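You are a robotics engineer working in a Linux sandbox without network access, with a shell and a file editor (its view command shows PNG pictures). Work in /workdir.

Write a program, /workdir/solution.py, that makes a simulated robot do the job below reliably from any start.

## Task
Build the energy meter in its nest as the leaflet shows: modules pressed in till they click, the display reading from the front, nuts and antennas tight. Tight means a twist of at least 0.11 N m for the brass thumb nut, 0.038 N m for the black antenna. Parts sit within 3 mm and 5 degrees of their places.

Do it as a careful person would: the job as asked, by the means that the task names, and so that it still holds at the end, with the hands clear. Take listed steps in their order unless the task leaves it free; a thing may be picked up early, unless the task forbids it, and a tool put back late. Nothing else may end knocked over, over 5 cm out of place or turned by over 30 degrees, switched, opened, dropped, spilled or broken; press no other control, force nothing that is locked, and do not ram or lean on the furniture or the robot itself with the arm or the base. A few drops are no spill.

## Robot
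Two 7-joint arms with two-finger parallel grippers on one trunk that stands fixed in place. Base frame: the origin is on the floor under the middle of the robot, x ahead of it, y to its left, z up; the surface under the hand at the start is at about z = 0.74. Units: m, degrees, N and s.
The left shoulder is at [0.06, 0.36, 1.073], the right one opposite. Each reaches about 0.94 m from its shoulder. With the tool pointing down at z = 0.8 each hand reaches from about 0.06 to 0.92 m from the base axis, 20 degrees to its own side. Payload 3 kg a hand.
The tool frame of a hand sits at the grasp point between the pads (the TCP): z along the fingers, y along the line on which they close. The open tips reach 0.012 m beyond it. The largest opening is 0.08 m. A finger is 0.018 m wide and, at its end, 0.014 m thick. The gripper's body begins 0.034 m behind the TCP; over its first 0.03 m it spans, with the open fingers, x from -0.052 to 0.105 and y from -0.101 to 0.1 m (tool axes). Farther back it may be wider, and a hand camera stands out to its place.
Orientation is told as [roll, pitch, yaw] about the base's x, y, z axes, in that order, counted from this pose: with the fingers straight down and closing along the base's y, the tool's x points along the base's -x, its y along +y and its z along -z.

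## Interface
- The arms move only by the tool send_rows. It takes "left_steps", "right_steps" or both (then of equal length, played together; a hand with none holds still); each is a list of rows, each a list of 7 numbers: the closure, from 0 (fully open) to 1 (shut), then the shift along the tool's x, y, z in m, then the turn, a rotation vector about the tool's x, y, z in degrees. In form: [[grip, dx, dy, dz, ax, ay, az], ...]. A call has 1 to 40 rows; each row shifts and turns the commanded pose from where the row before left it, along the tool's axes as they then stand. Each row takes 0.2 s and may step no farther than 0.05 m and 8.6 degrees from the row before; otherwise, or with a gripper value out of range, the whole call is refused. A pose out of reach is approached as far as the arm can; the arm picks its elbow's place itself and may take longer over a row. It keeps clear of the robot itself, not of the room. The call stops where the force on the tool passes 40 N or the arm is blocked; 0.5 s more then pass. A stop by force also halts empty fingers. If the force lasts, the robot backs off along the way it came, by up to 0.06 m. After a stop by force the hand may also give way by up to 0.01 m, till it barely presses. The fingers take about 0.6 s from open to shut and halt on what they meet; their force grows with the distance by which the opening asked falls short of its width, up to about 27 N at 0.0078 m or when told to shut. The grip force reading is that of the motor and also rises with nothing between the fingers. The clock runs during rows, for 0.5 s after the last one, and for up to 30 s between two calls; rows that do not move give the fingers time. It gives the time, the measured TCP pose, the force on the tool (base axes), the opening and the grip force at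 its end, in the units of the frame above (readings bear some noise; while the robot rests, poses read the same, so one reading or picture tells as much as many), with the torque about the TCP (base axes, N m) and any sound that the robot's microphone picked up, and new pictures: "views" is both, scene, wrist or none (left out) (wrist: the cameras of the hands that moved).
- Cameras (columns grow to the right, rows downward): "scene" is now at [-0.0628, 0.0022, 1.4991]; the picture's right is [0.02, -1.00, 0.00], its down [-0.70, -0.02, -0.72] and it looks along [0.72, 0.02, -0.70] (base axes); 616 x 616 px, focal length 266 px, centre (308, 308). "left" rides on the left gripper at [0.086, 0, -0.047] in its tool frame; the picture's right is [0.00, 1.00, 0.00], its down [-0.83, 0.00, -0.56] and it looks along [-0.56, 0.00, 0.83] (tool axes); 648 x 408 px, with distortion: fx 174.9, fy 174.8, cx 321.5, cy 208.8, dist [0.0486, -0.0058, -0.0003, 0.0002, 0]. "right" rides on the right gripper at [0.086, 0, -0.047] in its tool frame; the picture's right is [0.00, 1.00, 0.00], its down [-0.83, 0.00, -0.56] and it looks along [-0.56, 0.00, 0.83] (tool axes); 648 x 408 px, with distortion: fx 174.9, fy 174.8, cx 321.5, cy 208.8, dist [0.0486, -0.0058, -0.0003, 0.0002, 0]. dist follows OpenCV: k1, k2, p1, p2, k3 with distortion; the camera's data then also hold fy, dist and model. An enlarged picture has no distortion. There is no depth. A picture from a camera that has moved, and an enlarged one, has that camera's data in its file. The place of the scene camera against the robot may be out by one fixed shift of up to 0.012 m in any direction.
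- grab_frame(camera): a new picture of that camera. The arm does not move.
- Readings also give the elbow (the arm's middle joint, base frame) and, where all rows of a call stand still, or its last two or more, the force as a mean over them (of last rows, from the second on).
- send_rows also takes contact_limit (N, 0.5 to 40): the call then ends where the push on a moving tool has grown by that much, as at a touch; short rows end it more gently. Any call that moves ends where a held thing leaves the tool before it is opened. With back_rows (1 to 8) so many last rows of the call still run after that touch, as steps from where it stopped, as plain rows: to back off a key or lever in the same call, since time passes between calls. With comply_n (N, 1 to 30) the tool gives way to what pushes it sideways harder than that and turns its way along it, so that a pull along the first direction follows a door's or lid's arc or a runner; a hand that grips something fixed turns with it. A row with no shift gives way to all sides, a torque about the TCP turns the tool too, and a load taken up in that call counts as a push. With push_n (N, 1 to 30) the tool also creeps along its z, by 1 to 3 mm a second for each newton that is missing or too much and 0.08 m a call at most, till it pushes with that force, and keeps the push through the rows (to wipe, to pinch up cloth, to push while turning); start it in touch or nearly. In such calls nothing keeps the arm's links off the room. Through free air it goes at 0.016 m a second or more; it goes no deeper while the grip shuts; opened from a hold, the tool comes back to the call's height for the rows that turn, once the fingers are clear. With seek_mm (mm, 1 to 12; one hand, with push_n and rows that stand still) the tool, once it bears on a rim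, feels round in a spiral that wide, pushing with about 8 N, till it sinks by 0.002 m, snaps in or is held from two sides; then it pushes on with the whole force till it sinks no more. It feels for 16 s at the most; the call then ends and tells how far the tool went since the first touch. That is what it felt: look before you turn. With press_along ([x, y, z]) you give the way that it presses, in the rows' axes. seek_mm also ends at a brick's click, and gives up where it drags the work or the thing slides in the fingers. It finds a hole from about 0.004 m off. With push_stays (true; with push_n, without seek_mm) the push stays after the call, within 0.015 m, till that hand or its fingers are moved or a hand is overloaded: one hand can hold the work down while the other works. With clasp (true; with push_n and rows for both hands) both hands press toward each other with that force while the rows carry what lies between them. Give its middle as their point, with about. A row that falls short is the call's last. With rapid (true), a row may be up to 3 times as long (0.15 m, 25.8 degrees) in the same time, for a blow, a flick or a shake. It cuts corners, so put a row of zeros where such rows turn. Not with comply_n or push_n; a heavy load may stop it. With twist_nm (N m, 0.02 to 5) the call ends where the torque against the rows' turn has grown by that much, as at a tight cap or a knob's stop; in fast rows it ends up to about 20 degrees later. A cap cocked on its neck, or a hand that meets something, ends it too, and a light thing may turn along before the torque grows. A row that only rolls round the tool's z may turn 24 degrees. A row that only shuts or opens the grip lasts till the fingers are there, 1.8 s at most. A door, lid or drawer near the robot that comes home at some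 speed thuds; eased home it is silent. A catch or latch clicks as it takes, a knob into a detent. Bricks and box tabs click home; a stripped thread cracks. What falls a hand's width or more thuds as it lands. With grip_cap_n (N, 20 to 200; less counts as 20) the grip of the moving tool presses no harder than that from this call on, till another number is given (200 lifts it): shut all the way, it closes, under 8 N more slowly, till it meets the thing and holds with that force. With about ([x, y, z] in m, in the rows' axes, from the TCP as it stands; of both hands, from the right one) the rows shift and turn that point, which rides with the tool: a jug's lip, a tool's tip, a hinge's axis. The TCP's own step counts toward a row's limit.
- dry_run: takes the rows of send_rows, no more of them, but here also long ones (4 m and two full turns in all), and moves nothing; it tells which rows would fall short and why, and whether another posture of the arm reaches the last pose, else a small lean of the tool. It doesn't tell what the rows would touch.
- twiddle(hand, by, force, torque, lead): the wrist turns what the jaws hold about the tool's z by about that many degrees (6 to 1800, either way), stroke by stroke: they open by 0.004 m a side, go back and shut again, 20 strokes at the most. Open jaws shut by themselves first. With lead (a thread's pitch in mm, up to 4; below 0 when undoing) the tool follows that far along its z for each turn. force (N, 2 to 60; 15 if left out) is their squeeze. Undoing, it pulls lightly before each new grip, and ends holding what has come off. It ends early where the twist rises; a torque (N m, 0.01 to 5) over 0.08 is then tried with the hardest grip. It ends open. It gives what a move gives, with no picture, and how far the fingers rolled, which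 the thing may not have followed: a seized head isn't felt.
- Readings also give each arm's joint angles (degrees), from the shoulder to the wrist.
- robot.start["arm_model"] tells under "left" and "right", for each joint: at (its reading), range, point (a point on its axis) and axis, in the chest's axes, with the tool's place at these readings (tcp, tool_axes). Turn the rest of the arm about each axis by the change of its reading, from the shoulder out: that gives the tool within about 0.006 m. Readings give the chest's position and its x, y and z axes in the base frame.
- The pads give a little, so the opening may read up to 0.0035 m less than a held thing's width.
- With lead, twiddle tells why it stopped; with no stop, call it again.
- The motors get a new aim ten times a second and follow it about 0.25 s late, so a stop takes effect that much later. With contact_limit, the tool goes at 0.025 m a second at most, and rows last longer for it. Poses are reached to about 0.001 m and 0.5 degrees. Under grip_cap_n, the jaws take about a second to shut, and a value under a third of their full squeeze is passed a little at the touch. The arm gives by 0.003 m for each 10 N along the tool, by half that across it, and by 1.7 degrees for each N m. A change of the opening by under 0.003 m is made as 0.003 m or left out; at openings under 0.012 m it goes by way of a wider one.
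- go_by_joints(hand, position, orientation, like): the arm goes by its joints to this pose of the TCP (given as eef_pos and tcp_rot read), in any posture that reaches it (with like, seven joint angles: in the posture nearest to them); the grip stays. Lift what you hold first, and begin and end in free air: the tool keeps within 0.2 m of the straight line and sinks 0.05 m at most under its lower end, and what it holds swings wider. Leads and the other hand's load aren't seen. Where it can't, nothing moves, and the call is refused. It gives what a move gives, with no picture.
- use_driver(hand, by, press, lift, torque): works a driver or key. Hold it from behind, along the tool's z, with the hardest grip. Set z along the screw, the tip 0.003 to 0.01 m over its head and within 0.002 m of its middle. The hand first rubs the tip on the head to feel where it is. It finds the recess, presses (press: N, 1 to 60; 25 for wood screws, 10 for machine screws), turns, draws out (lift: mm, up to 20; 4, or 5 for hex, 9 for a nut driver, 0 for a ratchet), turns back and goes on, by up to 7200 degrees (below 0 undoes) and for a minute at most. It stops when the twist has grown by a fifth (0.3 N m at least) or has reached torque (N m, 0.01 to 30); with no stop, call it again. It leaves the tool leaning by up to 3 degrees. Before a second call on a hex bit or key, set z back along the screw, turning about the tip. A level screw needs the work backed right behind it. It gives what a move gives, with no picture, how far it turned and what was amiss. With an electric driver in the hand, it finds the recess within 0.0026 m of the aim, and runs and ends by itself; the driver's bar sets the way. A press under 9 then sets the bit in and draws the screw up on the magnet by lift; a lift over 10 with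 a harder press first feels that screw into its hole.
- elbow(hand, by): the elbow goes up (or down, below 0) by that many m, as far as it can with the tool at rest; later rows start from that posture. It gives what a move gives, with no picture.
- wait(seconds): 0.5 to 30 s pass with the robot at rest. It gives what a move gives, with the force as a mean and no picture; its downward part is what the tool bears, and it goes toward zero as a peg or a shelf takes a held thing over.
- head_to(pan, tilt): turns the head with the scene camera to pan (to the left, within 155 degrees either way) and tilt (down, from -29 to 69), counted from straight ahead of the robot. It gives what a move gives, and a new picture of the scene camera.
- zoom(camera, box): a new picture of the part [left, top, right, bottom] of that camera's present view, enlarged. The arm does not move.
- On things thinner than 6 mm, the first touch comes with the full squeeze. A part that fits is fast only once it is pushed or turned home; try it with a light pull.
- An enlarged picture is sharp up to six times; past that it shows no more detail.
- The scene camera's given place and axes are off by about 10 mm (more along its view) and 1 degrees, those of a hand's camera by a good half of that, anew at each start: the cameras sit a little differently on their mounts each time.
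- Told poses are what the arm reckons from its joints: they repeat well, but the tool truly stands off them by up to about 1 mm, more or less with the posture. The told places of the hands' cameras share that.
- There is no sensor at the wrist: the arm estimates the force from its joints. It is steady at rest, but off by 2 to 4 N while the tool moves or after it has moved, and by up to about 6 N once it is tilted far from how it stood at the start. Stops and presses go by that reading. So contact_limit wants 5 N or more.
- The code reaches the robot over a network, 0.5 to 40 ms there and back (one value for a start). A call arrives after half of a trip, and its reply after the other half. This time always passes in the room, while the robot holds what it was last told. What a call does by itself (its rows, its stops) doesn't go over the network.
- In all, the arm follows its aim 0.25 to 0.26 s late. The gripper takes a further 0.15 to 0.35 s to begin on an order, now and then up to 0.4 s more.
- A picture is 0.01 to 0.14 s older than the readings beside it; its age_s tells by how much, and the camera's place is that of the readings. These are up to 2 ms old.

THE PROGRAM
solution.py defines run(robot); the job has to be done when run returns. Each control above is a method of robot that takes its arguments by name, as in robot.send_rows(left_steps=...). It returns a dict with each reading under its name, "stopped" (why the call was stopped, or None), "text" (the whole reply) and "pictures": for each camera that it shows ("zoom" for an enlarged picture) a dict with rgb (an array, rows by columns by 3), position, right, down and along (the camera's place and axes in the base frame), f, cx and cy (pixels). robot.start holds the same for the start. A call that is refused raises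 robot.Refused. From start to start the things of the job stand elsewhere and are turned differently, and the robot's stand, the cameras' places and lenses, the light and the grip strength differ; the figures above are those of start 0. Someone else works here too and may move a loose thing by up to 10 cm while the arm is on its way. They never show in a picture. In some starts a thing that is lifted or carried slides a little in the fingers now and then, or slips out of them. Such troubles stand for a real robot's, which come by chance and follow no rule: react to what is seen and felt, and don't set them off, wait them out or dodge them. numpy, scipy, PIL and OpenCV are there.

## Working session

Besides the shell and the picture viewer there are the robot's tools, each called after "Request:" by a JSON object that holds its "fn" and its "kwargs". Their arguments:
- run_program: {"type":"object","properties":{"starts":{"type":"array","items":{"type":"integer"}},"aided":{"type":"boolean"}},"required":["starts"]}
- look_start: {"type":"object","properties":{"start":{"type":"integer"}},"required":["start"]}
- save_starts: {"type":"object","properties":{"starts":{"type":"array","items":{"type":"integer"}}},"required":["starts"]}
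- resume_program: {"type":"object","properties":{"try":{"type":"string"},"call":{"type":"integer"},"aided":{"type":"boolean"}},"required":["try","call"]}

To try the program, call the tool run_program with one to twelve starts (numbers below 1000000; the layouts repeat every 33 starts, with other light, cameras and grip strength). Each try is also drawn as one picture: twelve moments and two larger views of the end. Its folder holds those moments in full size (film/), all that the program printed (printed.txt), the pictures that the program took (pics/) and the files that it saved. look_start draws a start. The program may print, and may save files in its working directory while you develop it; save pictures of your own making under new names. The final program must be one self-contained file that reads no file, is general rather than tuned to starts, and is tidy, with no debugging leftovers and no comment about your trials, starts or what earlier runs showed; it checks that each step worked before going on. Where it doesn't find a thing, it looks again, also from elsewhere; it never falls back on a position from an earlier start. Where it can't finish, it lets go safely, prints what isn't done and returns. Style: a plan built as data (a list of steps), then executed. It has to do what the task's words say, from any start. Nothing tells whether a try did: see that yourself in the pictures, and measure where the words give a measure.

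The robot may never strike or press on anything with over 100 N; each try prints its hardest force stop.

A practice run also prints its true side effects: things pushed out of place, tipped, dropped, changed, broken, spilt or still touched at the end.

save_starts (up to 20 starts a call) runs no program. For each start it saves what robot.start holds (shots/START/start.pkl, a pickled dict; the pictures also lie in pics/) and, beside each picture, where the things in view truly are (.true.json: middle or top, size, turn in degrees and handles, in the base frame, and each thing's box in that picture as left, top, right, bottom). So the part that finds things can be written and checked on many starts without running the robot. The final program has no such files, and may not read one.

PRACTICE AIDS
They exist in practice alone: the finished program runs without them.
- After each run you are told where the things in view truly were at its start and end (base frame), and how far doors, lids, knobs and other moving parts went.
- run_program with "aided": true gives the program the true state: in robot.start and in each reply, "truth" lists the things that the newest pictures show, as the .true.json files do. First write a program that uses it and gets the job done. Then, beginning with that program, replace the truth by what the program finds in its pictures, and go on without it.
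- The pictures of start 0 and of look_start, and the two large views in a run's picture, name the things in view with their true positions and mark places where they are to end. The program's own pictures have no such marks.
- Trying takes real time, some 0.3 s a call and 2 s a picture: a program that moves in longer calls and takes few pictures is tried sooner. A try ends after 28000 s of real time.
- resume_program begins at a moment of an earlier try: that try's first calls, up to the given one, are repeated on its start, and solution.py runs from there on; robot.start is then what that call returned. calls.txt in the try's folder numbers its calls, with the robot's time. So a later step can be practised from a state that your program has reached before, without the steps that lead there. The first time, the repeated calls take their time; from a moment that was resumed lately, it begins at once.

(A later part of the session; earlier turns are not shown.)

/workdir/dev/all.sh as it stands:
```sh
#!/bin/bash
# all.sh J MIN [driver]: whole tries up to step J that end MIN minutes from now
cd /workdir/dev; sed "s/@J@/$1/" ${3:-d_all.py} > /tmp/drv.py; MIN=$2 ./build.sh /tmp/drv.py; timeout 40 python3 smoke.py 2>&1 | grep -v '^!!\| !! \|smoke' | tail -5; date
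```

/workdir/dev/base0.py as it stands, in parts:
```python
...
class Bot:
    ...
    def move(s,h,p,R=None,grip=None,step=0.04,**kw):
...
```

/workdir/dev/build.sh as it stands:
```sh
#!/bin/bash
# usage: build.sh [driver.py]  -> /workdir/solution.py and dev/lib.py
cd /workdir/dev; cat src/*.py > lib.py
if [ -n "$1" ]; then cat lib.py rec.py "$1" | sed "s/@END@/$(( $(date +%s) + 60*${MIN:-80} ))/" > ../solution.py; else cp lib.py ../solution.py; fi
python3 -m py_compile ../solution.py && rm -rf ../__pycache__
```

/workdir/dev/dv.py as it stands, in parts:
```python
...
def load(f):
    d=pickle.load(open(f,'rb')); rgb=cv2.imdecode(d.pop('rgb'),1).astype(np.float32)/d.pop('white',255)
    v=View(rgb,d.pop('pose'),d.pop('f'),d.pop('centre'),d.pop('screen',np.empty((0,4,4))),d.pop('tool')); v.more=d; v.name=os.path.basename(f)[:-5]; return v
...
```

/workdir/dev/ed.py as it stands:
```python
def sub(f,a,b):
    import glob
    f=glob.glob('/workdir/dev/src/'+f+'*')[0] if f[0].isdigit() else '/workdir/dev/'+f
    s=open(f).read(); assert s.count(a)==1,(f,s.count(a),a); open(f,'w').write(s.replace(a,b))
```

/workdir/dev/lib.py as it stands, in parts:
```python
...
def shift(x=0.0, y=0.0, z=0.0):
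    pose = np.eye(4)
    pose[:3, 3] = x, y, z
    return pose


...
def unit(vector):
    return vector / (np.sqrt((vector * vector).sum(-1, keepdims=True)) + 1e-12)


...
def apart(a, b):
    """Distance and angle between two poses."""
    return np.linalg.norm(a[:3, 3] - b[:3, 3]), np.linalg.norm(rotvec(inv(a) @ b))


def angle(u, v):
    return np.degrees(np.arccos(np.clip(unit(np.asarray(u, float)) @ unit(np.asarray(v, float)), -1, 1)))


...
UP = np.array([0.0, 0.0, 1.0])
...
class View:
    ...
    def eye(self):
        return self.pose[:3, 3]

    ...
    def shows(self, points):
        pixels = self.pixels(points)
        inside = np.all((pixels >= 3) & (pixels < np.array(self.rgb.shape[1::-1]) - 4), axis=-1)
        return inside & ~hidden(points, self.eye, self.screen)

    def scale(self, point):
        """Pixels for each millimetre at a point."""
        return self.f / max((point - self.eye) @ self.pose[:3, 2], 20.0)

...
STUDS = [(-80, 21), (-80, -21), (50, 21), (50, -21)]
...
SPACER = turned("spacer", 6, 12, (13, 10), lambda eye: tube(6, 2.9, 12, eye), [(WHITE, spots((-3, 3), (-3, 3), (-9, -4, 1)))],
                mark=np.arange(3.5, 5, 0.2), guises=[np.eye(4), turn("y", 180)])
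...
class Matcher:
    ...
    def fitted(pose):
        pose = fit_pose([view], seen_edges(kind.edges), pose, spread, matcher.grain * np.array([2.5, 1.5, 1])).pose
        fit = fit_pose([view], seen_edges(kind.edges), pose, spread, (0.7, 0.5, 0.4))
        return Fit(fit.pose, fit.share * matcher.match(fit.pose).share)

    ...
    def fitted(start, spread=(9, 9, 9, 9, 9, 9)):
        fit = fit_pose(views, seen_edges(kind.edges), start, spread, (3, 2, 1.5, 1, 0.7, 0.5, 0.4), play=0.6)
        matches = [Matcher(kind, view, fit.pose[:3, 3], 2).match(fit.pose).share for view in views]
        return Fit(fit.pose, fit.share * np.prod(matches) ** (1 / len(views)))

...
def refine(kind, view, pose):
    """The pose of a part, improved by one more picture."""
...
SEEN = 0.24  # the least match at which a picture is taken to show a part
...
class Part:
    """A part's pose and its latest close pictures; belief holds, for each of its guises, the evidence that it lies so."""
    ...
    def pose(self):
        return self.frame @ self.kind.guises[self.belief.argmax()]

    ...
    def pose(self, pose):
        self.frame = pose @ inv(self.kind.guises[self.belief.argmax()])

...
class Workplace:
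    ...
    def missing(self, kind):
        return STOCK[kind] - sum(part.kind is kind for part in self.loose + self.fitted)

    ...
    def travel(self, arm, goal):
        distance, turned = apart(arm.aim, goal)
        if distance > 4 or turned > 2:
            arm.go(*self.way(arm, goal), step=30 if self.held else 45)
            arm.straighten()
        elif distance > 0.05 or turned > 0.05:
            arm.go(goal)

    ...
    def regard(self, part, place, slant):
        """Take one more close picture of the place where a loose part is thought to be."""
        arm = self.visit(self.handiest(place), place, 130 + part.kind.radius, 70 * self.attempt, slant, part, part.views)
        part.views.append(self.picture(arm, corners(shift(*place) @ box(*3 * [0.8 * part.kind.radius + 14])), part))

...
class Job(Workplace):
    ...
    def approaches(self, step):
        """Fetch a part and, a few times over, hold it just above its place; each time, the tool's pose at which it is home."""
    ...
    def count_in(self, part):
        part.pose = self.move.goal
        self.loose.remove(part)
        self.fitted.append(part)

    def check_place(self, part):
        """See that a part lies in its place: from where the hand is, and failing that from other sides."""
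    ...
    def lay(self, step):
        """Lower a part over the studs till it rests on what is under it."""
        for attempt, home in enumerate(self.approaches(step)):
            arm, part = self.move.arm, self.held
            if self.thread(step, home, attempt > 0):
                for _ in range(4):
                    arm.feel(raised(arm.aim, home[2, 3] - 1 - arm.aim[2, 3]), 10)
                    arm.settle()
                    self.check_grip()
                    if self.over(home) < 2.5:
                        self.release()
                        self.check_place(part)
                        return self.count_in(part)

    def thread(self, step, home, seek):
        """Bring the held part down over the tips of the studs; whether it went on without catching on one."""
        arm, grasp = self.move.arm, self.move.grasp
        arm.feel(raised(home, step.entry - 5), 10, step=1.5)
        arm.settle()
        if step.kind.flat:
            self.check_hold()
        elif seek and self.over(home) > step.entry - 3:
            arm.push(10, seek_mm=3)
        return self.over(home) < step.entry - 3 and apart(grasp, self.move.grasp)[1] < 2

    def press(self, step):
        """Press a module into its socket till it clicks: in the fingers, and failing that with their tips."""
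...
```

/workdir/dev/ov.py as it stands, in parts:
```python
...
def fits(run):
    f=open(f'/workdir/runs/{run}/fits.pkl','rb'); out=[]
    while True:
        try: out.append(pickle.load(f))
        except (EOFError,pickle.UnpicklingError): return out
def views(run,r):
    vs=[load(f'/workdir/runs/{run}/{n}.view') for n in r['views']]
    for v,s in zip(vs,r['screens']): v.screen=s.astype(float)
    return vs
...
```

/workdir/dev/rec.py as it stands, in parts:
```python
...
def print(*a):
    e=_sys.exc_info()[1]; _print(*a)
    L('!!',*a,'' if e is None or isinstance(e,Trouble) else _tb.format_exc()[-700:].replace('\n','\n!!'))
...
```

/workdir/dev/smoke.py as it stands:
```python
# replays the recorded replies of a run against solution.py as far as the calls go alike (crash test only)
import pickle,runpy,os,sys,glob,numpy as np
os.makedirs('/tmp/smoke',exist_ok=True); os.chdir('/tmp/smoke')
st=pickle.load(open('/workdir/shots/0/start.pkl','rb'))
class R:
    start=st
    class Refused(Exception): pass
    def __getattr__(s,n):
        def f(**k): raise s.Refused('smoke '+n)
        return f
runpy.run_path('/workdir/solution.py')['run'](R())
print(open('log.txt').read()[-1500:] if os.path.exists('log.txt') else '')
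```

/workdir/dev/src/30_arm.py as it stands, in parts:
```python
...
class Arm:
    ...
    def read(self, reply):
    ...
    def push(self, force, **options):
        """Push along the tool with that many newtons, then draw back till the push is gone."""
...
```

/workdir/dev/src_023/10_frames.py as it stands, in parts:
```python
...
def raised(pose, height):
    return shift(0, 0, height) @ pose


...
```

```bash
cd /workdir/dev; cat src/60_planning.py; cat src/30_arm.py | sed -n 1,232p
```

```text
# ---------------------------------------------------------------- planning grasps and moves

ROOM = 3.2  # between an open finger and the part that it is about to take
UTMOST = 1.25  # the strain beyond which a pose is not even tried


@dataclass
class Grasps:
    """Ways to hold a kind of part: the tool's poses in its frame, their widths and costs, and which suit fitting it."""
    poses: np.ndarray
    widths: np.ndarray
    costs: np.ndarray
    straight: np.ndarray


def turning_anchors(half, tool):
    """Where a leaning tool may take a block of these half sizes and stay off the floor, before and after a quarter turn."""
    ups = np.sign(-tool[:3, 2]) * [1, 0, 1]
    finger, hand = (-(corners(tool @ solid) * ups).min(0) for solid in (FINGER, HAND))
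    return [ups * np.maximum(np.maximum(finger + 0.9 + room, hand + 2 + 2 * room) - half, 0) for room in (0.5, 0.95, 2)]


@cache
def grasps_for(kind):
    rows = [(top @ shift(0, 0, -bite) @ turn("y", lean) @ DOWN @ half_turn @ shift(0, 0, -TIP), width, 0.1 * rank + abs(lean) / 40, not lean)
            for rank, (top, width, bite) in enumerate(kind.grips) for half_turn in HALF_TURNS
            for lean in ((0, 12, -12, 24, -24) if kind.flat and bite > 6 else (0,))]
    for frame in [] if kind.flat else [np.eye(4), turn("x", 90)] + [turn("z", 90)] * (not kind.round):
        half = np.abs(apply(inv(frame), kind.hull)).max(0)
        line_contact = kind.round and frame[2, 2] > 0.5
        face = spots(np.arange(-1, 1.1) if line_contact else np.arange(0.5 - half[0], half[0]), 0, np.arange(0.5 - half[2], half[2]))
        anchors = spots((-6, -3, 0, 3, 6), 0, np.arange(-3, 4) * max(3.0, half[2] / 3.5))
        for side, lean in itertools.product((0, 90, 180, 270) if half[1] < 25 else (), (0, 12, -12, 24, -24, 35, -35, 37, -37)):
            tool = turn("y", side + lean) @ DOWN @ shift(0, 0, -7)
            for anchor in [*anchors] * (abs(lean) < 36) + turning_anchors(half, tool) * (abs(lean) > 30):
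                pose = shift(*anchor) @ tool
                x, _, z = apply(inv(pose), face).T
                hold = np.sum((np.abs(x) < PAD_HALF - 0.5) & (z > PAD_TOP) & (z < TIP - 1)) / (33 if line_contact else 140)
                if hold > 0.36 and z.min() > -28 and anchor @ pose[:3, 2] < 1:
                    cost = 0.1 + 0.8 * max(1 - hold, 0) + 0.02 * abs(x.mean()) + 0.3 * (kind.round and not line_contact)
                    rows += [(half_turn @ frame @ pose if frame[2, 2] > 0.5 else frame @ half_turn @ pose, 2 * half[1], cost, False)
                             for half_turn in HALF_TURNS]
    return Grasps(*map(np.array, zip(*rows)))


def hand_costs(arms, tools, gaps, obstacles):
    """What it costs each arm to have its tool at each pose with the fingers that far open; infinite where it can't."""
    costs = np.full((len(arms), len(tools)), np.inf)
    usable = np.flatnonzero((tools[:, 2, 2] < -np.cos(np.radians(57))) & (np.abs(tools[:, 2, 1]) < 0.56))
    strain = np.array([arm.strain(tools[usable]) for arm in arms])
    usable, strain = usable[strain.min(0) < UTMOST], strain[:, strain.min(0) < UTMOST]
    room = np.zeros(len(usable))
    for gap in np.unique(gaps[usable]):
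        some = gaps[usable] == gap
        room[some] = clearance(tools[usable[some], None] @ fingers(gap), obstacles) - 0.9
    clear = room > -0.8
    room[clear] = np.minimum(room[clear], (clearance(tools[usable[clear], None] @ HAND, obstacles) - 2) / 2)
    cost = 0.5 * strain ** 2 + 0.5 * np.exp(-np.abs(room) / 1.5) + 0.5 * (1 + tools[usable, 2, 2]) + tools[usable, 2, 1] ** 2
    cost += (2 + 8 * (strain - 1)) * (strain > 1) + (2 - 3 * room) * (room < 0)
    costs[:, usable] = np.where((strain < UTMOST) & (room > -0.8), cost, np.inf)
    return costs


@dataclass
class Move:
    """A part is taken by an arm whose tool stands at grasp in the part's frame, and brought to the goal.

    In a rough move it is not known how exactly the part sits in the fingers.
    """
    arm: Arm
    grasp: np.ndarray
    width: float
    goal: np.ndarray
    last: bool
    cost: float
    rough: bool = False


def plan_move(arms, kind, pose, target, fitting, stages, obstacles):
    """The first move of the cheapest way to bring a part to its target; on the way it may be set down at stages.

    For fitting, the last move must hold the part straight from above.
    """
    grasps = grasps_for(kind)

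    def costs(poses, only=slice(None)):
        tools = np.array(poses)[:, None] @ grasps.poses[only]
        gaps = np.broadcast_to(grasps.widths[only] + 2 * ROOM, tools.shape[:2]).ravel()
        out = np.full((len(poses), len(arms), len(grasps.poses)), np.inf)
        out[..., only] = hand_costs(arms, tools.reshape(-1, 4, 4), gaps, obstacles).reshape(len(arms), len(poses), -1).swapaxes(0, 1)
        return out

    def cheapest(start_costs, goals, goal_costs, last):
        total = start_costs.min(0) + grasps.costs + goal_costs.min(0) + 1
        a, g = np.unravel_index(total.argmin(), total.shape)
        variant = inv(pose) @ starts[start_costs[:, a, g].argmin()]
        goal = goals[goal_costs[:, a, g].argmin()] @ inv(variant)
        return Move(arms[a], variant @ grasps.poses[g], grasps.widths[g], goal, last, total[a, g])

    starts, targets = [squared(kind, pose) @ alike for alike in kind.alike], [target @ alike for alike in kind.alike]
    start_costs, target_costs = costs(starts), costs(targets, grasps.straight if fitting else slice(None))
    start_costs += 0.15 * np.array([arm.parked for arm in arms])[:, None]
    moves = [cheapest(start_costs, targets, target_costs, True)]
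    for floor in stages if start_costs.min() < np.inf else ():
        if min(move.cost for move in moves) < (2.8 if len(moves) == 1 else 3 + len(moves) / 2):
            break
        faces = LEVEL if kind.flat else [face for face in FACES if not kind.round or abs(face[2, 1]) < 0.5]
        stops = [[resting(kind, turn("z", yaw) @ turn("y", tilt) @ face, floor) for face in faces for yaw in range(0, 360, 30)]
                 for tilt in kind.tilts]
        stop_costs, onward = np.array([costs(poses) + abs(tilt) / 25 for poses, tilt in zip(stops, kind.tilts)]), target_costs.min(0)
        for _ in range(3):
            rest = (stop_costs[0] + grasps.costs + onward).min(axis=(1, 2))[:, None, None] + 1
            onward = np.minimum(onward, (stop_costs + rest).min((0, 1)))
        moves.append(cheapest(start_costs, np.concatenate(stops), np.concatenate(stop_costs + rest), False))
    return min(moves, key=lambda move: move.cost)


def plan_rough_move(arms, kind, pose, stages, obstacles):
    """A move for a part whose faces no hand gets at: it is taken anyhow, as if it were round, and brought to a stage."""
    hull = kind.hull @ pose[:3, :3].T
    radius, half = np.hypot(*hull.T[:2]).max(), hull[:, 2].max()
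    grips = [(shift(z=half) @ turn("x", roll), 2 * radius, bite) for roll in (0, 8, -8, 16, -16) for bite in (8.5, 6.5)]
    proxy, frame = Kind(kind.name, np.array([box(radius, radius, half)]), None, None, LEVEL, SPINS, grips, flat=True), shift(*pose[:3, 3])
    for floor in [] if kind.flat else stages:
        move = plan_move(arms, proxy, frame, resting(proxy, np.eye(4), floor), False, [], obstacles)
        if move.cost < np.inf:
            return replace(move, grasp=inv(pose) @ frame @ move.grasp, goal=move.goal @ inv(frame) @ pose, last=False, rough=True)
    return None


def plan_stroke(arm, grasp, solid, floor, stroke, obstacles):
    """The tool's pose at which the foot of the antenna that it holds is behind a solid, ready for a stroke that draws it along."""
    rod, foot = inv(grasp) @ ANTENNA.solid, apply(inv(grasp), (0, 0, -38))
    leans = [tool_pose(floor + 6 * UP, *angles) @ shift(*-foot) for angles in spots(range(-180, 180, 15), range(-50, 51, 10), range(-40, 41, 10))]
    tools = np.concatenate([shift(*-behind * unit(stroke)) @ leans for behind in range(14, 42, 3)])
    tools = tools[arm.strain(tools) < 1.05]
    gaps = clearance(tools[:, None] @ rod, solid)
    tools = tools[(gaps > 2) & (gaps < 6)]
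    room = np.min([clearance(shift(*share * stroke) @ tools[:, None] @ np.concatenate([HAND, fingers(12), rod]), obstacles[2:])
                   for share in (0, 0.5, 1)], axis=0)
    if room.max(initial=0) < 4:
        raise Trouble("the antenna does not get behind the part")
    return tools[np.argmin(arm.strain(tools) ** 2 + 2 * tools[:, 2, 2] + 9 * np.exp(-room / 4))]


def routes(arm, goal, solid, obstacles, lowest):
    """Low ways up, across and down to the goal on which the hand with this solid keeps well clear; the easy ones come first."""
    start, hard = arm.aim, []
    inward = unit((arm.shoulder - (start + goal)[:3, 3] / 2) * [1, 1, 0])
    for pull in (0, 50, 110, 180, -70):
        for height in np.arange(max(min(start[2, 3], goal[2, 3]), lowest), 1150, 15):
            way = [raised(pose, max(height - pose[2, 3], 0)) for pose in (start, goal)]
            if pull:
                poses = arm.between(*way, 20)
                way.insert(1, shift(*pull * inward) @ poses[(len(poses) - 1) // 2])
            poses = np.array([way[0], *(pose for a, b in itertools.pairwise(way) for pose in arm.between(a, b, 20))])
            if clearance(poses[:, None] @ solid, obstacles).min() > 14:
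                strain = arm.strain(poses)
                way = [b for a, b in itertools.pairwise([start, *way, goal]) if max(apart(a, b)) > 0.1] or [goal]
                if strain.max() < max(0.85, strain[0] + 0.05, strain[-1] + 0.05):
                    yield way
                else:
                    hard.append((strain.max(), way))
                break
    yield from (way for _, way in sorted(hard, key=lambda entry: entry[0]))


def viewpoint(arms, point, distance, yaw, slant, obstacles, earlier):
    """An arm and a pose from which its camera sees the point: with about that yaw and slant, and unlike the earlier views."""
    options = spots(np.arange(-180, 180, 20), (0, -15, -30, 15), (5, 20, 35))
    tools = np.array([tool_pose((0, 0, 0), yaw + swing, pitch) for swing, pitch, _ in options])
    rays = tools[:, :3, 2] * np.cos(np.radians(options[:, 2:])) - tools[:, :3, 0] * np.sin(np.radians(options[:, 2:]))
    tools[:, :3, 3] = point - distance * rays - tools[:, :3, :3] @ CAMERA_AT
    solid = np.concatenate([HAND, fingers(30), fingers(FULL_GAP)])
    blocked = [hidden(point[None], point - distance * ray, obstacles)[0] for ray in rays]
    cost = np.abs(options[:, 0]) / 60 + np.abs(options[:, 1]) / 60 + np.abs(np.degrees(np.arccos(-rays[:, 2])) - slant) / 20
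    cost += sum(np.maximum(50 - angle(rays, point - view.eye), 0) / 10 for view in earlier)
    cost = np.where(clearance(tools[:, None] @ solid, obstacles) > 15, cost + 3 * np.array(blocked), np.inf)
    strain = np.array([arm.strain(tools) for arm in arms])
    cost = np.where(strain < 0.9, cost + strain + 2 * np.arange(len(arms))[:, None], np.inf)
    a, i = np.unravel_index(cost.argmin(), cost.shape)
    if cost[a, i] < np.inf:
        return arms[a], tools[i]
    if distance > 350:
        raise Trouble("no hand's camera gets a view of the place")
    return viewpoint(arms, point, 1.25 * distance, yaw, slant, obstacles, earlier)


# ---------------------------------------------------------------- the robot

FULL_GAP = 80.0
TIP, PAD_TOP, PAD_HALF = 12.0, -5.4, 8.7
CAMERA_AXES = np.array([[0, -0.8267, -0.5626], [1, 0, 0], [0, -0.5626, 0.8267]])
CAMERA_AT = np.array([86.0, 0.0, -47.0])

# The hand without its fingers: body, rear box, camera, camera bracket, wrist.
HAND = np.array([box(21, 102, (-56, -33.5)), box(31, 104, (-105, -56)), box((-53, -28), 20, (-110, -45.5)),
                 shift(89, 0, -68) @ turn("y", -32) @ box(12.7, 14, 12.7), box((20, 95), 15, (-105, -72)),
                 box(52, 52, (-260, -100))])

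# The finger on the tool's +y side, with y counted from its pad: its solid, and the edges that the hand's camera sees.
FINGER = np.array([box(PAD_HALF, (0, 14.4), (PAD_TOP, TIP)), shift(0, 16, -13) @ turn("x", 30) @ box(10.3, 3.8, 8.5),
                   box(10.5, (16, 26), (-35, -20))])
FINGER_EDGES = np.array([
    [(-8.59, 8.2, -5.52), (-8.54, 0.3, -5.33)], [(-8.5, 8.1, -5.7), (8.5, 8.09, -5.67)],
    [(8.67, 9.5, -5.2), (8.69, 9.55, 9.0)], [(7.19, 9.9, 11.29), (7.08, 1.0, 11.16)],
    [(8.7, 14.49, -5.3), (8.44, 14.48, 8.4)], [(8.72, 15.69, -5.4), (10.08, 24.04, -20.05)],
    [(-9.12, 8.04, -5.64), (-10.33, 16.45, -20.21)],
])


def fingers(gap):
    return np.concatenate([turn("z", a) @ shift(0, gap / 2, 0) @ FINGER for a in (0, 180)])


def finger_edges(gap):
    return np.vstack([line(*(ends + [0, gap / 2, 0]) * [1, side, 1], 14) for ends in FINGER_EDGES for side in (1, -1)])


def camera_pose(picture):
    """The camera's pose as the robot tells it."""
    pose = shift(*np.asarray(picture["position"]) * 1000)
    u, _, vt = np.linalg.svd(np.array([picture[k] for k in ("right", "down", "along")], float).T)
    pose[:3, :3] = u @ vt
    return pose


class Camera:
    """A camera that takes enlarged pictures, with its mounting error and its colour cast taken out."""

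    def __init__(self, robot, name):
        self.robot, self.name = robot, name
        self.lens = robot.start["pictures"][name]
        self.size = np.array(self.lens["rgb"].shape[1::-1])
        self.error = np.eye(4)
        self.gain = np.full(3, 1 / 255, np.float32)

    def frame(self, told, points):
        """The corners of the part of the whole picture that shows the points, from that told pose."""
        q = apply(inv(told @ self.error), points)
        flat = q[:, :2] / np.maximum(q[:, 2:], 5.0)
        k1, k2 = self.lens.get("dist", (0, 0))[:2]
        r2 = np.minimum((flat ** 2).sum(1, keepdims=True), 5.0)
        pixels = flat * (1 + k1 * r2 + k2 * r2 ** 2) * self.lens["f"] + [self.lens["cx"], self.lens["cy"]]
        return pixels.min(0), pixels.max(0)

    def zoom(self, low, high):
        """The told pose of the camera, and a picture of that part of its view."""
        least = self.size / 13
        half, middle = np.maximum((high - low) / 2, least), np.clip((low + high) / 2, least, self.size - least)
        part = np.r_[np.maximum(middle - half, 0), np.minimum(middle + half, self.size)]
        picture = self.robot.zoom(camera=self.name, box=np.round(part, 1).tolist())["pictures"]["zoom"]
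        told = camera_pose(picture)
        centre = np.array([picture["cx"], picture["cy"]]) - 0.5
        return told, View(picture["rgb"].astype(np.float32) * self.gain, told @ self.error, picture["f"], centre)

    def balance(self, view, points, true_colour):
        """Set the colours right by points that mostly show a known colour."""
        self.gain = self.gain * np.float32(true_colour / np.median(sample(view.rgb, view.pixels(points[view.shows(points)])), axis=0))


class Arm:
    """One arm: its motions, its gripper and its camera."""

    def __init__(self, robot, name):
        self.robot, self.name = robot, name
        self.side = 1 if name == "left" else -1
        chest = np.array(robot.start["chest position"]) * 1000
        self.shoulder = chest + np.array(robot.start["arm_model"][name]["point"][0]) * 1000
        self.park = tool_pose((400, self.side * 455, 1000))
        self.camera = Camera(robot, name)
        self.offsets, self.shunned = [], []
        self.opening, self.clicked = FULL_GAP, False
        self.read(robot.start)
        self.aim = self.pose.copy()

    def read(self, reply):
        self.reply = reply
        self.pose = shift(*np.array(reply[self.name + "_eef_pos"]) * 1000)
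        self.pose[:3, :3] = Rotation.from_euler("xyz", reply[self.name + "_tcp_rot"], degrees=True).as_matrix() @ DOWN[:3, :3]
        self.gap = reply[self.name + "_finger_gap"] * 1000
        self.force = np.array(reply[self.name + "_contact_force"])
        self.clicked |= "snap" in str(reply.get("heard"))
        return reply

    @property
    def parked(self):
        return apart(self.aim, self.park)[0] < 20

    def posture(self, poses):
        """For each pose of the tool, with the elbow up: the span from shoulder to wrist, and the wrist's twist, bend and roll."""
        def dot(a, b):
            return (a * b).sum(-1, keepdims=True)

        z = poses[:, :3, 2]
        flange = poses[:, :3, 3] - 207 * z - self.shoulder
        forearm = unit(unit(flange * [1, 1, 0]) - 0.45 * UP)
        for _ in range(5):
            out = unit(forearm - z * dot(forearm, z))
            wrist = flange - 88 * out
            span = np.clip(np.sqrt(dot(wrist, wrist)), 100, 719)
            dip = np.arccos((span ** 2 + 392.8 ** 2 - 326.6 ** 2) / (2 * span * 392.8)) + np.radians(12.1)
            across = unit(np.cross(UP, wrist))
            forearm = unit(wrist) * np.cos(dip) + np.cross(across, unit(wrist)) * np.sin(dip)
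        twist, bend = np.degrees(np.arccos(np.clip([dot(np.cross(out, z), across), dot(forearm, z)], -1, 1)))
        roll = self.side * np.degrees(np.arctan2(dot(out, poses[:, :3, 1]), -dot(out, poses[:, :3, 0])))
        return np.hstack([span, twist, bend, wrap(roll - 45)]).T

    def strain(self, poses):
        """How near each pose of the tool is to the limits of the arm, or to poses that it shuns: 0 at ease, 1 at about the limit."""
        span, twist, bend, roll = self.posture(poses)
        crowding = np.linalg.norm(poses[:, :2, 3] - self.park[:2, 3] * [1, -1], axis=1)
        limits = [(400 - crowding) / 150, (span - 670) / 38, (360 - span) / 90, (32 - bend) / 20, (twist - 70) / 45,
                  (np.abs(roll) - 135) / 22, 0 * span]
        for pose in self.shunned:
            off = (poses - pose) ** 2
            limits.append(1.6 * np.exp(-off[:, :2, 3].sum(1) / 900 - off[:, :3, :3].sum((1, 2)) / 0.6))
        return np.max(limits, axis=0)

    def unwound(self, pose):
        """The tool's place, lean and yaw, the yaw counted so that turning between two of them keeps within the wrist's range."""
        out, lean = pose[:3, 3] - self.shoulder, unit(np.cross(pose[:3, 2], UP)) * angle(pose[:3, 2], -UP)
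        near = np.degrees(np.arctan2(out[1], out[0])) - self.side * (45 + self.posture(pose[None])[3, 0])
        return np.r_[pose[:3, 3], lean[:2], near + wrap(heading(spin(-lean) @ pose @ DOWN) - near)]

    def between(self, a, b, step):
        """Poses from a to b that speed up and slow down, step apart at the most."""
        first = self.unwound(a)
        change = self.unwound(b) - first
        change[5] = wrap(change[5]) if abs(wrap(change[5])) < 12 else change[5]
        rows = max(np.linalg.norm(change[:3]) / step, (np.hypot(*change[3:5]) + abs(change[5])) / 8)
        if rows <= 1:
            return [b]
        index = np.arange(int(np.ceil(rows)) + 2)
        speed = np.minimum((np.minimum(index, index[::-1]) + 0.5) / 2, 1.0)
        return [shift(*x[:3]) @ spin((*x[3:5], 0)) @ turn("z", x[5]) @ DOWN for x in first + np.outer(np.cumsum(speed) / speed.sum(), change)]

    def path(self, goals, step):
        return [pose for a, b in zip((self.aim, *goals), goals) for pose in self.between(a, b, step)]

    def rows(self, poses):
        closure = float(np.clip(1 - self.opening / FULL_GAP, 0, 1))
        steps = [inv(a) @ b for a, b in zip((self.aim, *poses), poses)]
        return {self.name + "_steps": [[closure, *np.round(step[:3, 3] / 1000, 6).tolist(), *np.round(rotvec(step), 4).tolist()]
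                                       for step in steps]}

    def manages(self, goals):
        """Whether a dry run gets the tool through the goals."""
        poses = self.path(goals, 45)
        return "fall short" not in self.robot.dry_run(**self.rows(poses[::-(len(poses) // 41 + 1)][::-1]))["text"]

    def play(self, poses, **options):
        """Send the poses as rows; the reply tells why they stopped, if they did."""
        for first in range(0, len(poses), 40):
            self.read(self.robot.send_rows(**self.rows(poses[first:first + 40]), **options))
            self.aim = poses[first:first + 40][-1]
            if self.reply["stopped"]:
                break
        distance, turned = apart(self.aim, self.pose)
        if self.reply["stopped"] or "push_n" in options or distance > 4 or turned > 2:
            self.aim = self.pose.copy()
        return self.reply

    def go(self, *goals, step=45.0):
        """Move through free air by way of the goals."""
        for way in (goals, goals[-1:]):
            if self.play(self.path(way, step))["stopped"]:
                raise Trouble(f"the {self.name} arm was stopped: {self.reply['stopped']}")
            distance, turned = apart(self.pose, goals[-1])
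            if distance < 4 and turned < 2:
                return
            if distance > 20:
                break
        self.shunned.append(goals[-1])
        raise Trouble(f"the {self.name} arm fell short")

    def rise(self, height):
        """Go straight up as far as the arm can, up to that much."""
        self.play(self.path([raised(self.aim, height)], 20))

    def unwind(self):
        """Rise well above the table, and go by the joints into a plain posture."""
        self.rise(max(1050 - self.aim[2, 3], 0))
        self.read(self.robot.go_by_joints(hand=self.name, position=[0.52, 0.2 * self.side, 1.05], orientation=[0, 0, 0],
                                          like=[19, -10, 0, 133, 0, 55, 19]))
        self.aim = self.pose.copy()

    def straighten(self):
        """Bring the elbow back up; over many moves it wanders aside, toward the wall or into the head's view."""
        def joint(number):
            return self.reply[self.name + "_joint angles"][number - 1]

        if abs(joint(3)) > 20:
            self.read(self.robot.elbow(hand=self.name, by=0.3))
        if self.parked and (abs(joint(3)) > 45 or joint(6) < 0):
            self.unwind()
            self.go(self.park)

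    def feel(self, goal, limit, step=4.0):
        """Move slowly till the goal is reached or the push grows by limit newtons; whether something was touched."""
        return bool(self.play(self.between(self.aim, goal, step), contact_limit=limit)["stopped"])

    def push(self, force, **options):
        """Push along the tool with that many newtons, then draw back till the push is gone."""
        self.play([self.aim] * (3 if options else 15), push_n=force, **options)
        for _ in range(3):
            if self.force[2] > 5:
                back = 0.5 * self.force[2]
                self.play([raised(self.aim, share * back) for share in (0.3, 0.7, 1, 1)])
                self.settle()
        self.aim = self.pose.copy()

    def twist(self, degrees, torque, lead):
        """Turn what is between the fingers, stroke by stroke; how far they rolled, and whether the torque was reached."""
        reply = self.read(self.robot.twiddle(hand=self.name, by=degrees, force=15, torque=torque, lead=lead))
        self.aim, self.opening = self.pose.copy(), self.gap
        return reply.get("fingers rolled", 0), "torque" in str(reply["stopped"])

    def settle(self):
        """Rest a moment, and bring the reckoning of the commanded pose closer to the measured one."""
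```

```bash
cd /workdir/dev; cat > t_slip.py <<'E'
import pickle,glob,re,numpy as np
def calls(f):
    f=open(f,'rb'); out=[]
    while True:
        try: out.append(pickle.load(f))
        except Exception: return out
for run in sorted(glob.glob('/workdir/runs/0[12]*_start*')):
    try: C=calls(run+'/calls.pkl'); log=open(run+'/log.txt').read().split('\n')
    except Exception: continue
    for l in log:
        if '!!' in l and ('held thing left' in l or 'has slipped' in l) or 'dropped' in l and 'held thing left' in l:
            n=int(l.split()[0])
            if n>=len(C): continue
            for h in ('left','right'):
                g=[c[2].get(h+'_finger_gap') for c in C[:n+1]]
                # last call at which the gap went to ~0
                idx=[i for i in range(max(1,n-12),n+1) if g[i] is not None and g[i]<0.003 and ([x for x in g[:i] if x is not None][-1]>0.005)]
                if not idx: continue
                i=idx[-1]; j=i-1
                while j>0 and not (C[j][0]=='send_rows' and h+'_steps' in C[j][1] and C[j][1][h+'_steps'][0][0]<0.99): j-=1
                j+=1
                while not(C[j][0]=='send_rows' and h+'_steps' in C[j][1]): j+=1
                p0=np.array(C[j][2][h+'_eef_pos']); p1=np.array(C[i][2][h+'_eef_pos'])
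                print(run[-11:],n,l.split('!!')[-1][:26].ljust(26),C[i][0],'t since grip %.1f-%.1f'%(C[i-1][2].get('clock',0)-C[j][2]['clock'],C[i][2]['clock']-C[j][2]['clock']),'moved',((p1-p0)*1000).round(0),'at',(p1*1000).round(0))
E
python3 t_slip.py
```

```text
/022_start5 474  lay spacer: the right arm send_rows t since grip 1.5-4.3 moved [-23. 202.  84.] at [626. -37. 855.]
/022_start8 204  press transformer: the ri send_rows t since grip 1.5-5.3 moved [38. 55. 23.] at [426. 150. 782.]
/022_start8 332  press transformer: the ri send_rows t since grip 1.6-4.4 moved [148. -36.  70.] at [528.  64. 833.]
/023_start0 279  cycle thumb nut: the left send_rows t since grip 0.0-1.7 moved [-1.  0. 26.] at [317. -70. 780.]
/023_start0 990  cycle thumb nut: the left send_rows t since grip -1260.7-6.5 moved [-317. -108.   70.] at [327. -65. 842.]
/023_start0 1167  cycle thumb nut: the left send_rows t since grip 0.0-1.4 moved [-1.  0. 25.] at [656. 115. 788.]
/023_start5 319  press transformer: the ri send_rows t since grip -469.6-7.4 moved [-349.  162.   81.] at [449.  35. 838.]
/023_start5 479  press transformer: the ri send_rows t since grip -721.2-5.0 moved [-33. -45.  35.] at [345. -61. 793.]
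/023_start5 837  lay cover: the right arm  send_rows t since grip -1164.6-3.3 moved [ 51. -56.  62.] at [492. 103. 824.]
/023_start6 571  lay spacer: the right arm send_rows t since grip -823.1-5.1 moved [-65. 127.  19.] at [ 375. -140.  781.]
/024_start0 204  cycle thumb nut: the righ send_rows t since grip -289.9-3.5 moved [ 0. -1. 33.] at [ 324. -128.  791.]
/024_start0 367  cycle thumb nut: the left send_rows t since grip 0.0-1.5 moved [ 0. -0. 25.] at [643.  50. 801.]
/024_start0 1400  cycle thumb nut: the thum elbow t since grip 5.0-7.0 moved [ 4. -6. 20.] at [ 326. -134.  778.]
/024_start0 1609  cycle thumb nut: the thum send_rows t since grip 1.0-1.9 moved [-0.  0. 12.] at [624. -60. 848.]
024_start11 1110  screw thumb nut: the righ send_rows t since grip -2145.2-4.4 moved [ 47. 190.  84.] at [ 606. -130.  851.]
024_start17 202  press transformer: the ri send_rows t since grip -290.5-3.0 moved [-4.  4. 70.] at [ 638. -135.  838.]
024_start19 136  lay power board: the powe wait t since grip 15.1-16.1 moved [ -90. -230.   57.] at [645.  24. 823.]
024_start19 537  press transformer: the le send_rows t since grip -809.0-4.9 moved [-19.  11.  36.] at [399. -22. 795.]
024_start19 908  lay cover: the left arm w send_rows t since grip -1286.0-3.7 moved [  -5. -156.   65.] at [537.  88. 837.]
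```

```bash
cd /workdir/dev; ./lq 024_start19 125 200 | cut -c1-170; grep 'CYCLE\|!!\|FOUND\|GOT\|dropped\|truth\|TRUE' ../runs/024_start2/log.txt | cut -c1-150 | grep '!!\|FOUND' | tail -42
```

```text
127 hold power board 0.81 [534.8 -9.3 835.3] y-89.8 t0.6 
132 hold power board 0.81 [644.4 -9.7 822 ] y-89.9 t0.1 
134 home [644.6 24.1 771 ] [-90.2 0 -0.3]
135  cl10 [644.7 24.3 823.3] gap 45 r4 the held thing left the tool
136 !! lay power board: the power board has slipped from the fingers 
142 detect power board 0s 
151 detect power board 11s 0.41
155 locate_b power board 0.54 [644.4 -10 764.3] y-90.1 t0.1 
155 locate power board 0.54 [644.4 -10 764.3] y-90.1 t0.1 
155 plan 0s right [644.4 5 772.1] [89.9 -0.1 -0 ] > [644.6 5 771.1] [90 -0 -0] w 56 last True cost 1.3
161 refine power board 0.54 [644.4 -10.1 764.2] y-90.2 t0.2 
170 hold power board 0.81 [534.6 -10.8 834.3] y-89.8 t0.4 
175 hold power board 0.82 [644.2 -9.9 821.2] y-89.7 t0.1 
177 home [644.7 5.2 770.4] [89.8 0.3 -0.3]
178  cl10 [644.5 5.2 817.4] gap 55 
180 hold power board 0.74 [644 -10.8 810.5] y-89.7 t0.1 
181  cl10 [644.6 5 770.9] gap 55 
186 check_pl power board 0.51 [643.5 -10.8 764 ] y-89.9 t0.2 
186 STEP 4 press supply
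190 locate supply 0.69 [747 -174.3 755.6] y89.7 t0 
190 plan 0s right [747 -174.3 770.4] [89.7 0 0 ] > [644.6 44 785.8] [90 0 0] w 34 last True cost 1.4
196 refine supply 0.92 [746.7 -174.9 755.8] y-90.3 t0 
 174  765s   FOUND [ 652.6 -175.5  759.8] y-0.0 t0.0
 203  816s   FOUND [686.5 125.1 753.8] y-60.6 t90.0
 262  907s   FOUND [638.5 -52.8 753.8] y131.2 t90.0
 469 1279s   FOUND [ 431.1 -106.7  749.3] y17.2 t0.0
 500 1322s   FOUND [583.7 -37.6 757.3] y135.9 t0.0
 531 1362s   FOUND [693.5  23.5 774.6] y91.6 t118.7
 701 1712s   FOUND [695.3  43.3 775. ] y-90.5 t0.0
 728 1756s   FOUND [ 529.2 -119.5  751.8] y-0.0 t0.0
 755 1790s   FOUND [586.5 -63.2 759.8] y0.0 t0.0
 783 1837s   FOUND [635.1   2.1 753.8] y-167.1 t90.0
 861 1965s   FOUND [615.  -83.7 759.8] y-0.0 t0.0
 902 2027s   FOUND [695.  -36.8 772.6] y89.0 t0.0
 941 2083s   FOUND [694.9 -36.2 776.5] y89.8 t0.0
 981 2144s   FOUND [694.9  12.4 776.5] y90.6 t0.0
1012 2189s   FOUND [695.9 -30.2 774. ] y89.9 t68.9
1114 2381s   FOUND [695.2  44.9 775. ] y-90.4 t0.0
1179 2510s   FOUND [695.3  44.8 775. ] y-90.4 t0.0
1211 2561s   FOUND [630.7 -49.9 753.8] y53.6 t90.0
1297 2701s   FOUND [706.  125.6 753.8] y-91.2 t90.0
1377 2823s   FOUND [457.6 144.  751.8] y-0.0 t0.0
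1404 2857s   FOUND [609.4   0.  759.8] y0.0 t0.0
1445 2913s   FOUND [694.2 -35.8 776.5] y89.3 t0.0
1472 2951s   FOUND [784.7 -21.1 754.8] y164.5 t90.0
1569 3100s   FOUND [671.2  -4.8 772.7] y86.9 t0.0
1609 3151s   FOUND [686.1 -23.1 776.5] y88.6 t0.0
1682 3282s   FOUND [695.2  45.7 772.9] y-89.8 t6.3
1694 3300s !! TIME
```

```bash
cd /workdir/dev; cat st.py; cat > t_sp.py <<'E'
from ov import *
import re
pos,neg=[],[]
for s in (10,11,12,13,14,15,17,18,19):
    run=f'024_start{s}'; log=open(f'/workdir/runs/{run}/log.txt').read()
    at={int(m[2]):int(m[1]) for m in re.finditer(r'(\d+) +\d+s STEP (\d+)',log)}
    for r in fits(run):
        if r['tag']=='align' and at[5]<r['n']<at[13]:
            k=sum(r['n']>at[i] for i in (9,10,11,12))
            cur=k if at[8]<r['n']<at[12] else None
            v=views(run,r)[-1]
            nest=r['pose'] if r['kind']=='NEST' else r['pose']@shift(0,0,-6.4)
            for i,stud in enumerate(STUDS):
                p=nest@shift(*stud,18.4)
                if not v.shows(p[None,:3,3]+unit(v.eye-p[:3,3])*9)[0]: continue
                f=refine(SPACER,v,p)
                (pos if i<k else neg).append((round(f.share,2),round(apart(f.pose,p)[0],1),round(v.scale(p[:3,3]),1),round(angle(v.eye-p[:3,3],UP))))
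print(len(pos),sorted(pos)[:25],np.median([p[0] for p in pos])); print(len(neg),sorted(neg)[-15:])
E
./p t_sp.py 2>&1 | sed 's/np.float64//g'; grep -h 'check_pl spacer' ../runs/024*/log.txt | awk '{print $5}' | sort | xargs; python3 - <<'E'
import pickle
f=open('/workdir/runs/024_start15/calls.pkl','rb'); C=[]
while True:
    try: C.append(pickle.load(f))
    except Exception: break
for n in (861,862,863,864,878,879,880,893,894,895,933,934,935): print(n,C[n][0],C[n][2]['right_contact_force'],C[n][2]['right_ft_torque'])
E
```

```text
"""load a snapped job offline: from st import *; job=state('020_start6',3)"""
import pickle,lib,numpy as np
from lib import *
np.set_printoptions(precision=2,suppress=True,linewidth=200)
KINDS={k:v for k,v in vars(lib).items() if isinstance(v,Kind)}; KINDS['PLATED']=MARKED[TRANSFORMER]
class U(pickle.Unpickler):
    def persistent_load(s,i): return None if i=='robot' else KINDS[i]
    def find_class(s,m,n): return getattr(lib,n) if n in ('Job','Arm','Camera','Part','Move') else super().find_class(m,n)
def state(run,i):
    job=U(open(f'/workdir/runs/{run}/state_{i}.pkl','rb')).load()[1]
    for a in job.arms: a.shunned=[]
    if job.leaflet[2,2]<.95: job.leaflet=job.leaflet@turn('y',-27)
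    for p in job.loose: p.setbacks=0; p.views=[]
    return job
def D(T): return f'{T[:3,3].round(1)} y{heading(T):.1f} t{angle(T[:3,2],UP):.1f}'
def DT(T): return f'{T[:3,3].round(1)} {tool_angles(T).round(1)}'
def why(job,tool,width,but=None):
    ob=job.obstacles(but)
    for name,sol in (('fingers',fingers(width+2*ROOM)),('hand',HAND)):
        c=[clearance((tool@sol)[None],o[None])[0] for o in ob]; i=int(np.argmin(c))
        print('   ',name,'%.1f'%c[i],'ob',i,ob[i][:3,3].round(0),np.linalg.norm(ob[i][:3,:3],axis=0).round(1),end='')
    print('  strain',[round(float(a.strain(tool[None])[0]),2) for a in job.arms])
30 [(0.21, (0.1), (1.7), 61), (0.21, (0.3), (1.7), 60), (0.21, (0.5), (1.6), 62), (0.23, (0.2), (1.7), 61), (0.27, (0.7), (1.5), 58), (0.28, (0.8), (1.6), 63), (0.37, (0.9), (1.3), 59), (0.42, (0.5), (1.7), 57), (0.46, (0.8), (1.6), 58), (0.47, (0.7), (1.7), 58), (0.47, (1.1), (2.4), 42), (0.48, (0.7), (1.6), 60), (0.51, (0.1), (2.6), 40), (0.54, (0.5), (2.4), 51), (0.57, (0.9), (1.3), 56), (0.58, (0.5), (2.9), 40), (0.59, (0.7), (2.7), 47), (0.6, (0.1), (2.8), 38), (0.6, (0.3), (1.5), 42), (0.6, (0.4), (2.7), 46), (0.6, (0.8), (2.1), 48), (0.61, (0.5), (2.8), 49), (0.61, (0.7), (3.0), 39), (0.62, (0.4), (2.9), 51), (0.63, (0.4), (2.8), 49)] 0.575
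114 [(0.16, (1.9), (1.3), 36), (0.19, (0.4), (2.4), 66), (0.19, (3.5), (2.6), 37), (0.2, (2.4), (2.6), 38), (0.2, (2.8), (3.0), 37), (0.21, (0.1), (2.4), 66), (0.21, (0.5), (2.4), 67), (0.21, (1.3), (1.4), 38), (0.21, (1.7), (2.6), 39), (0.22, (0.5), (1.3), 37), (0.22, (3.3), (3.0), 37), (0.23, (0.3), (2.5), 68), (0.25, (2.9), (3.0), 38), (0.25, (3.4), (2.6), 35), (0.26, (2.9), (2.6), 38)]
0.35 0.36 0.37 0.37 0.40 0.41 0.42 0.42 0.42 0.43 0.44 0.45 0.46 0.46 0.46 0.46 0.47 0.47 0.48 0.48 0.48 0.49 0.49 0.50 0.51 0.52 0.53 0.53 0.54 0.55 0.55 0.55 0.55 0.56 0.57 0.61
861 send_rows [-2.6, -1.3, -0.1] [0.17, -0.12, 0.11]
862 wait [-1.8, -1.3, 0.1] [0.06, -0.03, 0.11]
863 send_rows [-5.2, -2.2, 7.9] [-0.15, -0.17, 0.03]
864 wait [-5.0, -2.1, 7.5] [-0.16, -0.14, 0.05]
878 wait [-1.0, 0.7, 0.6] [-0.02, 0.07, 0.07]
879 send_rows [-2.9, -1.7, 1.2] [-0.06, -0.07, 0.09]
880 wait [-2.3, -2.1, 1.4] [-0.04, -0.09, 0.1]
893 wait [-1.5, -0.5, 0.2] [0.01, -0.13, 0.11]
894 send_rows [-5.1, -3.5, 6.4] [0.07, 0.0, 0.08]
895 wait [-4.7, -3.2, 6.5] [0.06, 0.02, 0.08]
933 wait [-0.7, -0.7, 1.1] [0.07, 0.0, 0.19]
934 send_rows [-2.1, -0.7, 0.7] [0.01, -0.13, 0.18]
935 wait [-2.2, -0.5, 0.7] [0.0, -0.15, 0.19]
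```

```bash
cd /workdir/dev; python3 - <<'E'
from ed import sub
sub('80','''        """Lower a part over the studs till it rests on what is under it."""
        for attempt, home in enumerate(self.approaches(step)):
            arm, part = self.move.arm, self.held
            if self.thread(step, home, attempt > 0):
''','''        """Lower a part over the studs till it rests on what is under it; a board that catches gives way to their push."""
        if step.kind is SPACER and self.missing(SPACER) and self.slid_home(step):
            return
        aside = np.eye(4)
        for attempt, home in enumerate(self.approaches(step)):
            arm, part = self.move.arm, self.held
            self.travel(arm, raised(aside @ home, step.entry + 4))
            if self.thread(step, aside @ home, attempt > 0):
''')
sub('80','''                        self.check_place(part)
                        return self.count_in(part)

''','''                        self.check_place(part)
                        return self.count_in(part)
            if step.kind.flat:
                aside = aside @ shift(*0.9 * unit(arm.force * [1, 1, 0]))

    def slid_home(self, step):
        """Whether a missing part is on its stud, as it is if it has slipped from the fingers right over it."""
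        part = Part(step.kind, self.nest @ shift(*step.at))
        self.regard(part, part.pose[:3, 3], 40)
        fit = refine(part.kind, part.views[0], part.pose)
        if home := fit.share > 1.6 * SEEN and apart(fit.pose, part.pose)[0] < 3:
            self.fitted.append(part)
        return home

''')
E
grep -n 'def unit' -A4 src/10_frames.py; cat d_all.py; cat src/40_parts.py | sed -n 1,80p
```

```text
59:def unit(vector):
60-    return vector / (np.sqrt((vector * vector).sum(-1, keepdims=True)) + 1e-12)
61-
62-
63-def wrap(degrees, period=360.0):
def run(robot):
    job=Job(Rec(robot))
    try: L('RESULT',steps(job,0,@J@)); job.withdraw()
    except _Out: pass
# ---------------------------------------------------------------- the parts
# A board's frame lies in the middle of its top face with x toward the terminal or the antenna sockets.
# A small part's frame lies in its middle with z up; on the meter, its x runs along the boards.

@dataclass(eq=False)
class Kind:
    """What a part looks like, how it may lie, and where the fingers may take it.

    colours pairs a colour with points at which it shows. rests are the turns in which the part lies on a level
    surface, alike those that leave it as it is, guises those that only the mark on its top tells apart; the mark
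    of a round part is a row of radii at which its top is plain. A grip from above is a frame on its top, the width
    there along that frame's y, and how far the finger tips reach below it. Let go at one of its tilts, the part rocks
    back onto its face.
    """
    name: str
    solid: np.ndarray
    edges: object
    colours: list
    rests: list
    alike: list
    grips: list
    round: bool = False
    flat: bool = False
    mark: np.ndarray = None
    guises: list = field(default_factory=lambda: LEVEL)
    tilts: tuple = (0,)

    @cached_property
    def hull(self):
        return corners(self.solid)

    @cached_property
    def radius(self):
        return np.linalg.norm(self.hull, axis=1).max()


def colour(hue=(0, 360), saturation=(0, 1), value=(0, 9)):
    """The test for a colour in a picture that is balanced so that the bare table is a grey of about 0.6."""
    return lambda hsv: np.all((hsv >= [hue[0], saturation[0], value[0]]) & (hsv <= [hue[1], saturation[1], value[1]]), axis=-1)


GREEN = colour((95, 150), (0.45, 1), (0.08, 9))
PURPLE = colour((245, 300), (0.4, 1), (0.08, 9))
ORANGE = colour((15, 45), (0.5, 1), (0.25, 9))
BLUE = colour((198, 232), (0.64, 1), (0.12, 9))
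BRASS = colour((28, 90), (0.35, 1), (0.1, 9))
BROWN = colour((10, 48), (0.2, 1), (0.06, 0.55))
BLACK = colour(value=(0, 0.2))
WHITE = colour(saturation=(0, 0.25), value=(0.18, 9))

LEVEL = [np.eye(4)]
HALF_TURNS = [turn("z", a) for a in (0, 180)]
FOUR_WAYS = [*HALF_TURNS, turn("x", 180), turn("y", 180)]
FACES = [np.eye(4), turn("y", 90), turn("x", 90), turn("y", 180), turn("y", -90), turn("x", -90)]
MARK_GRAIN = 0.125
SPINS = [turn("z", a) for a in range(0, 360, 15)]
STUDS = [(-80, 21), (-80, -21), (50, 21), (50, -21)]
POSTS = [(78, 18), (78, -18)]


def board_edges(sockets, eye):
    out = [oblong((0, 0, 0), 90, 28, 16, 0.06)]
    out += [arc((*stud, 0), radius, 14) for stud in STUDS for radius in (5.3, 3.0)]
    for x, half_x, half_y in sockets:
        out += [walls((x, 0), (half_x + 2.2, half_y + 2.2), 0, 3.6, eye, count=5),
                walls((x, 0), (half_x + 0.5, half_y + 0.5), 0, 3.6, eye, inside=True, count=5)]
    return np.vstack(out)


def power_edges(eye):
    return np.vstack([board_edges([(-54, 11, 17), (-22, 7, 10), (2, 7, 10), (26, 7, 10)], eye),
                      block((73, 0, 7.5), (9, 20, 7.5), eye)])


def logic_edges(eye):
    return np.vstack([board_edges([(-48, 20, 13), (22, 15, 11)], eye), rim((-10, 0, 10.7), 6.3, eye, near=False),
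                      *(flanks(post, 3.1, 4, 9, eye, 4) for post in POSTS)])


def cover_edges(eye):
```

```bash
cd /workdir/dev; cp -r src src_024; ./all.sh 22 0; MIN=135 ./build.sh /tmp/drv.py; tail -5 ../solution.py
```

```text
   0    0s SNAP 0 call 0 rss 97 cpu 1
   0    0s STEP 0 take bearings

    L('  TRUTH',[((np.array(x['centre'])*1000).round().tolist(),x['yaw'],x['tilt']) for x in r.get('truth') or [] if name in x['name']])
def run(robot):
    job=Job(Rec(robot))
    try: L('RESULT',steps(job,0,22)); job.withdraw()
    except _Out: pass
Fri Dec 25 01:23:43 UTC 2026
```

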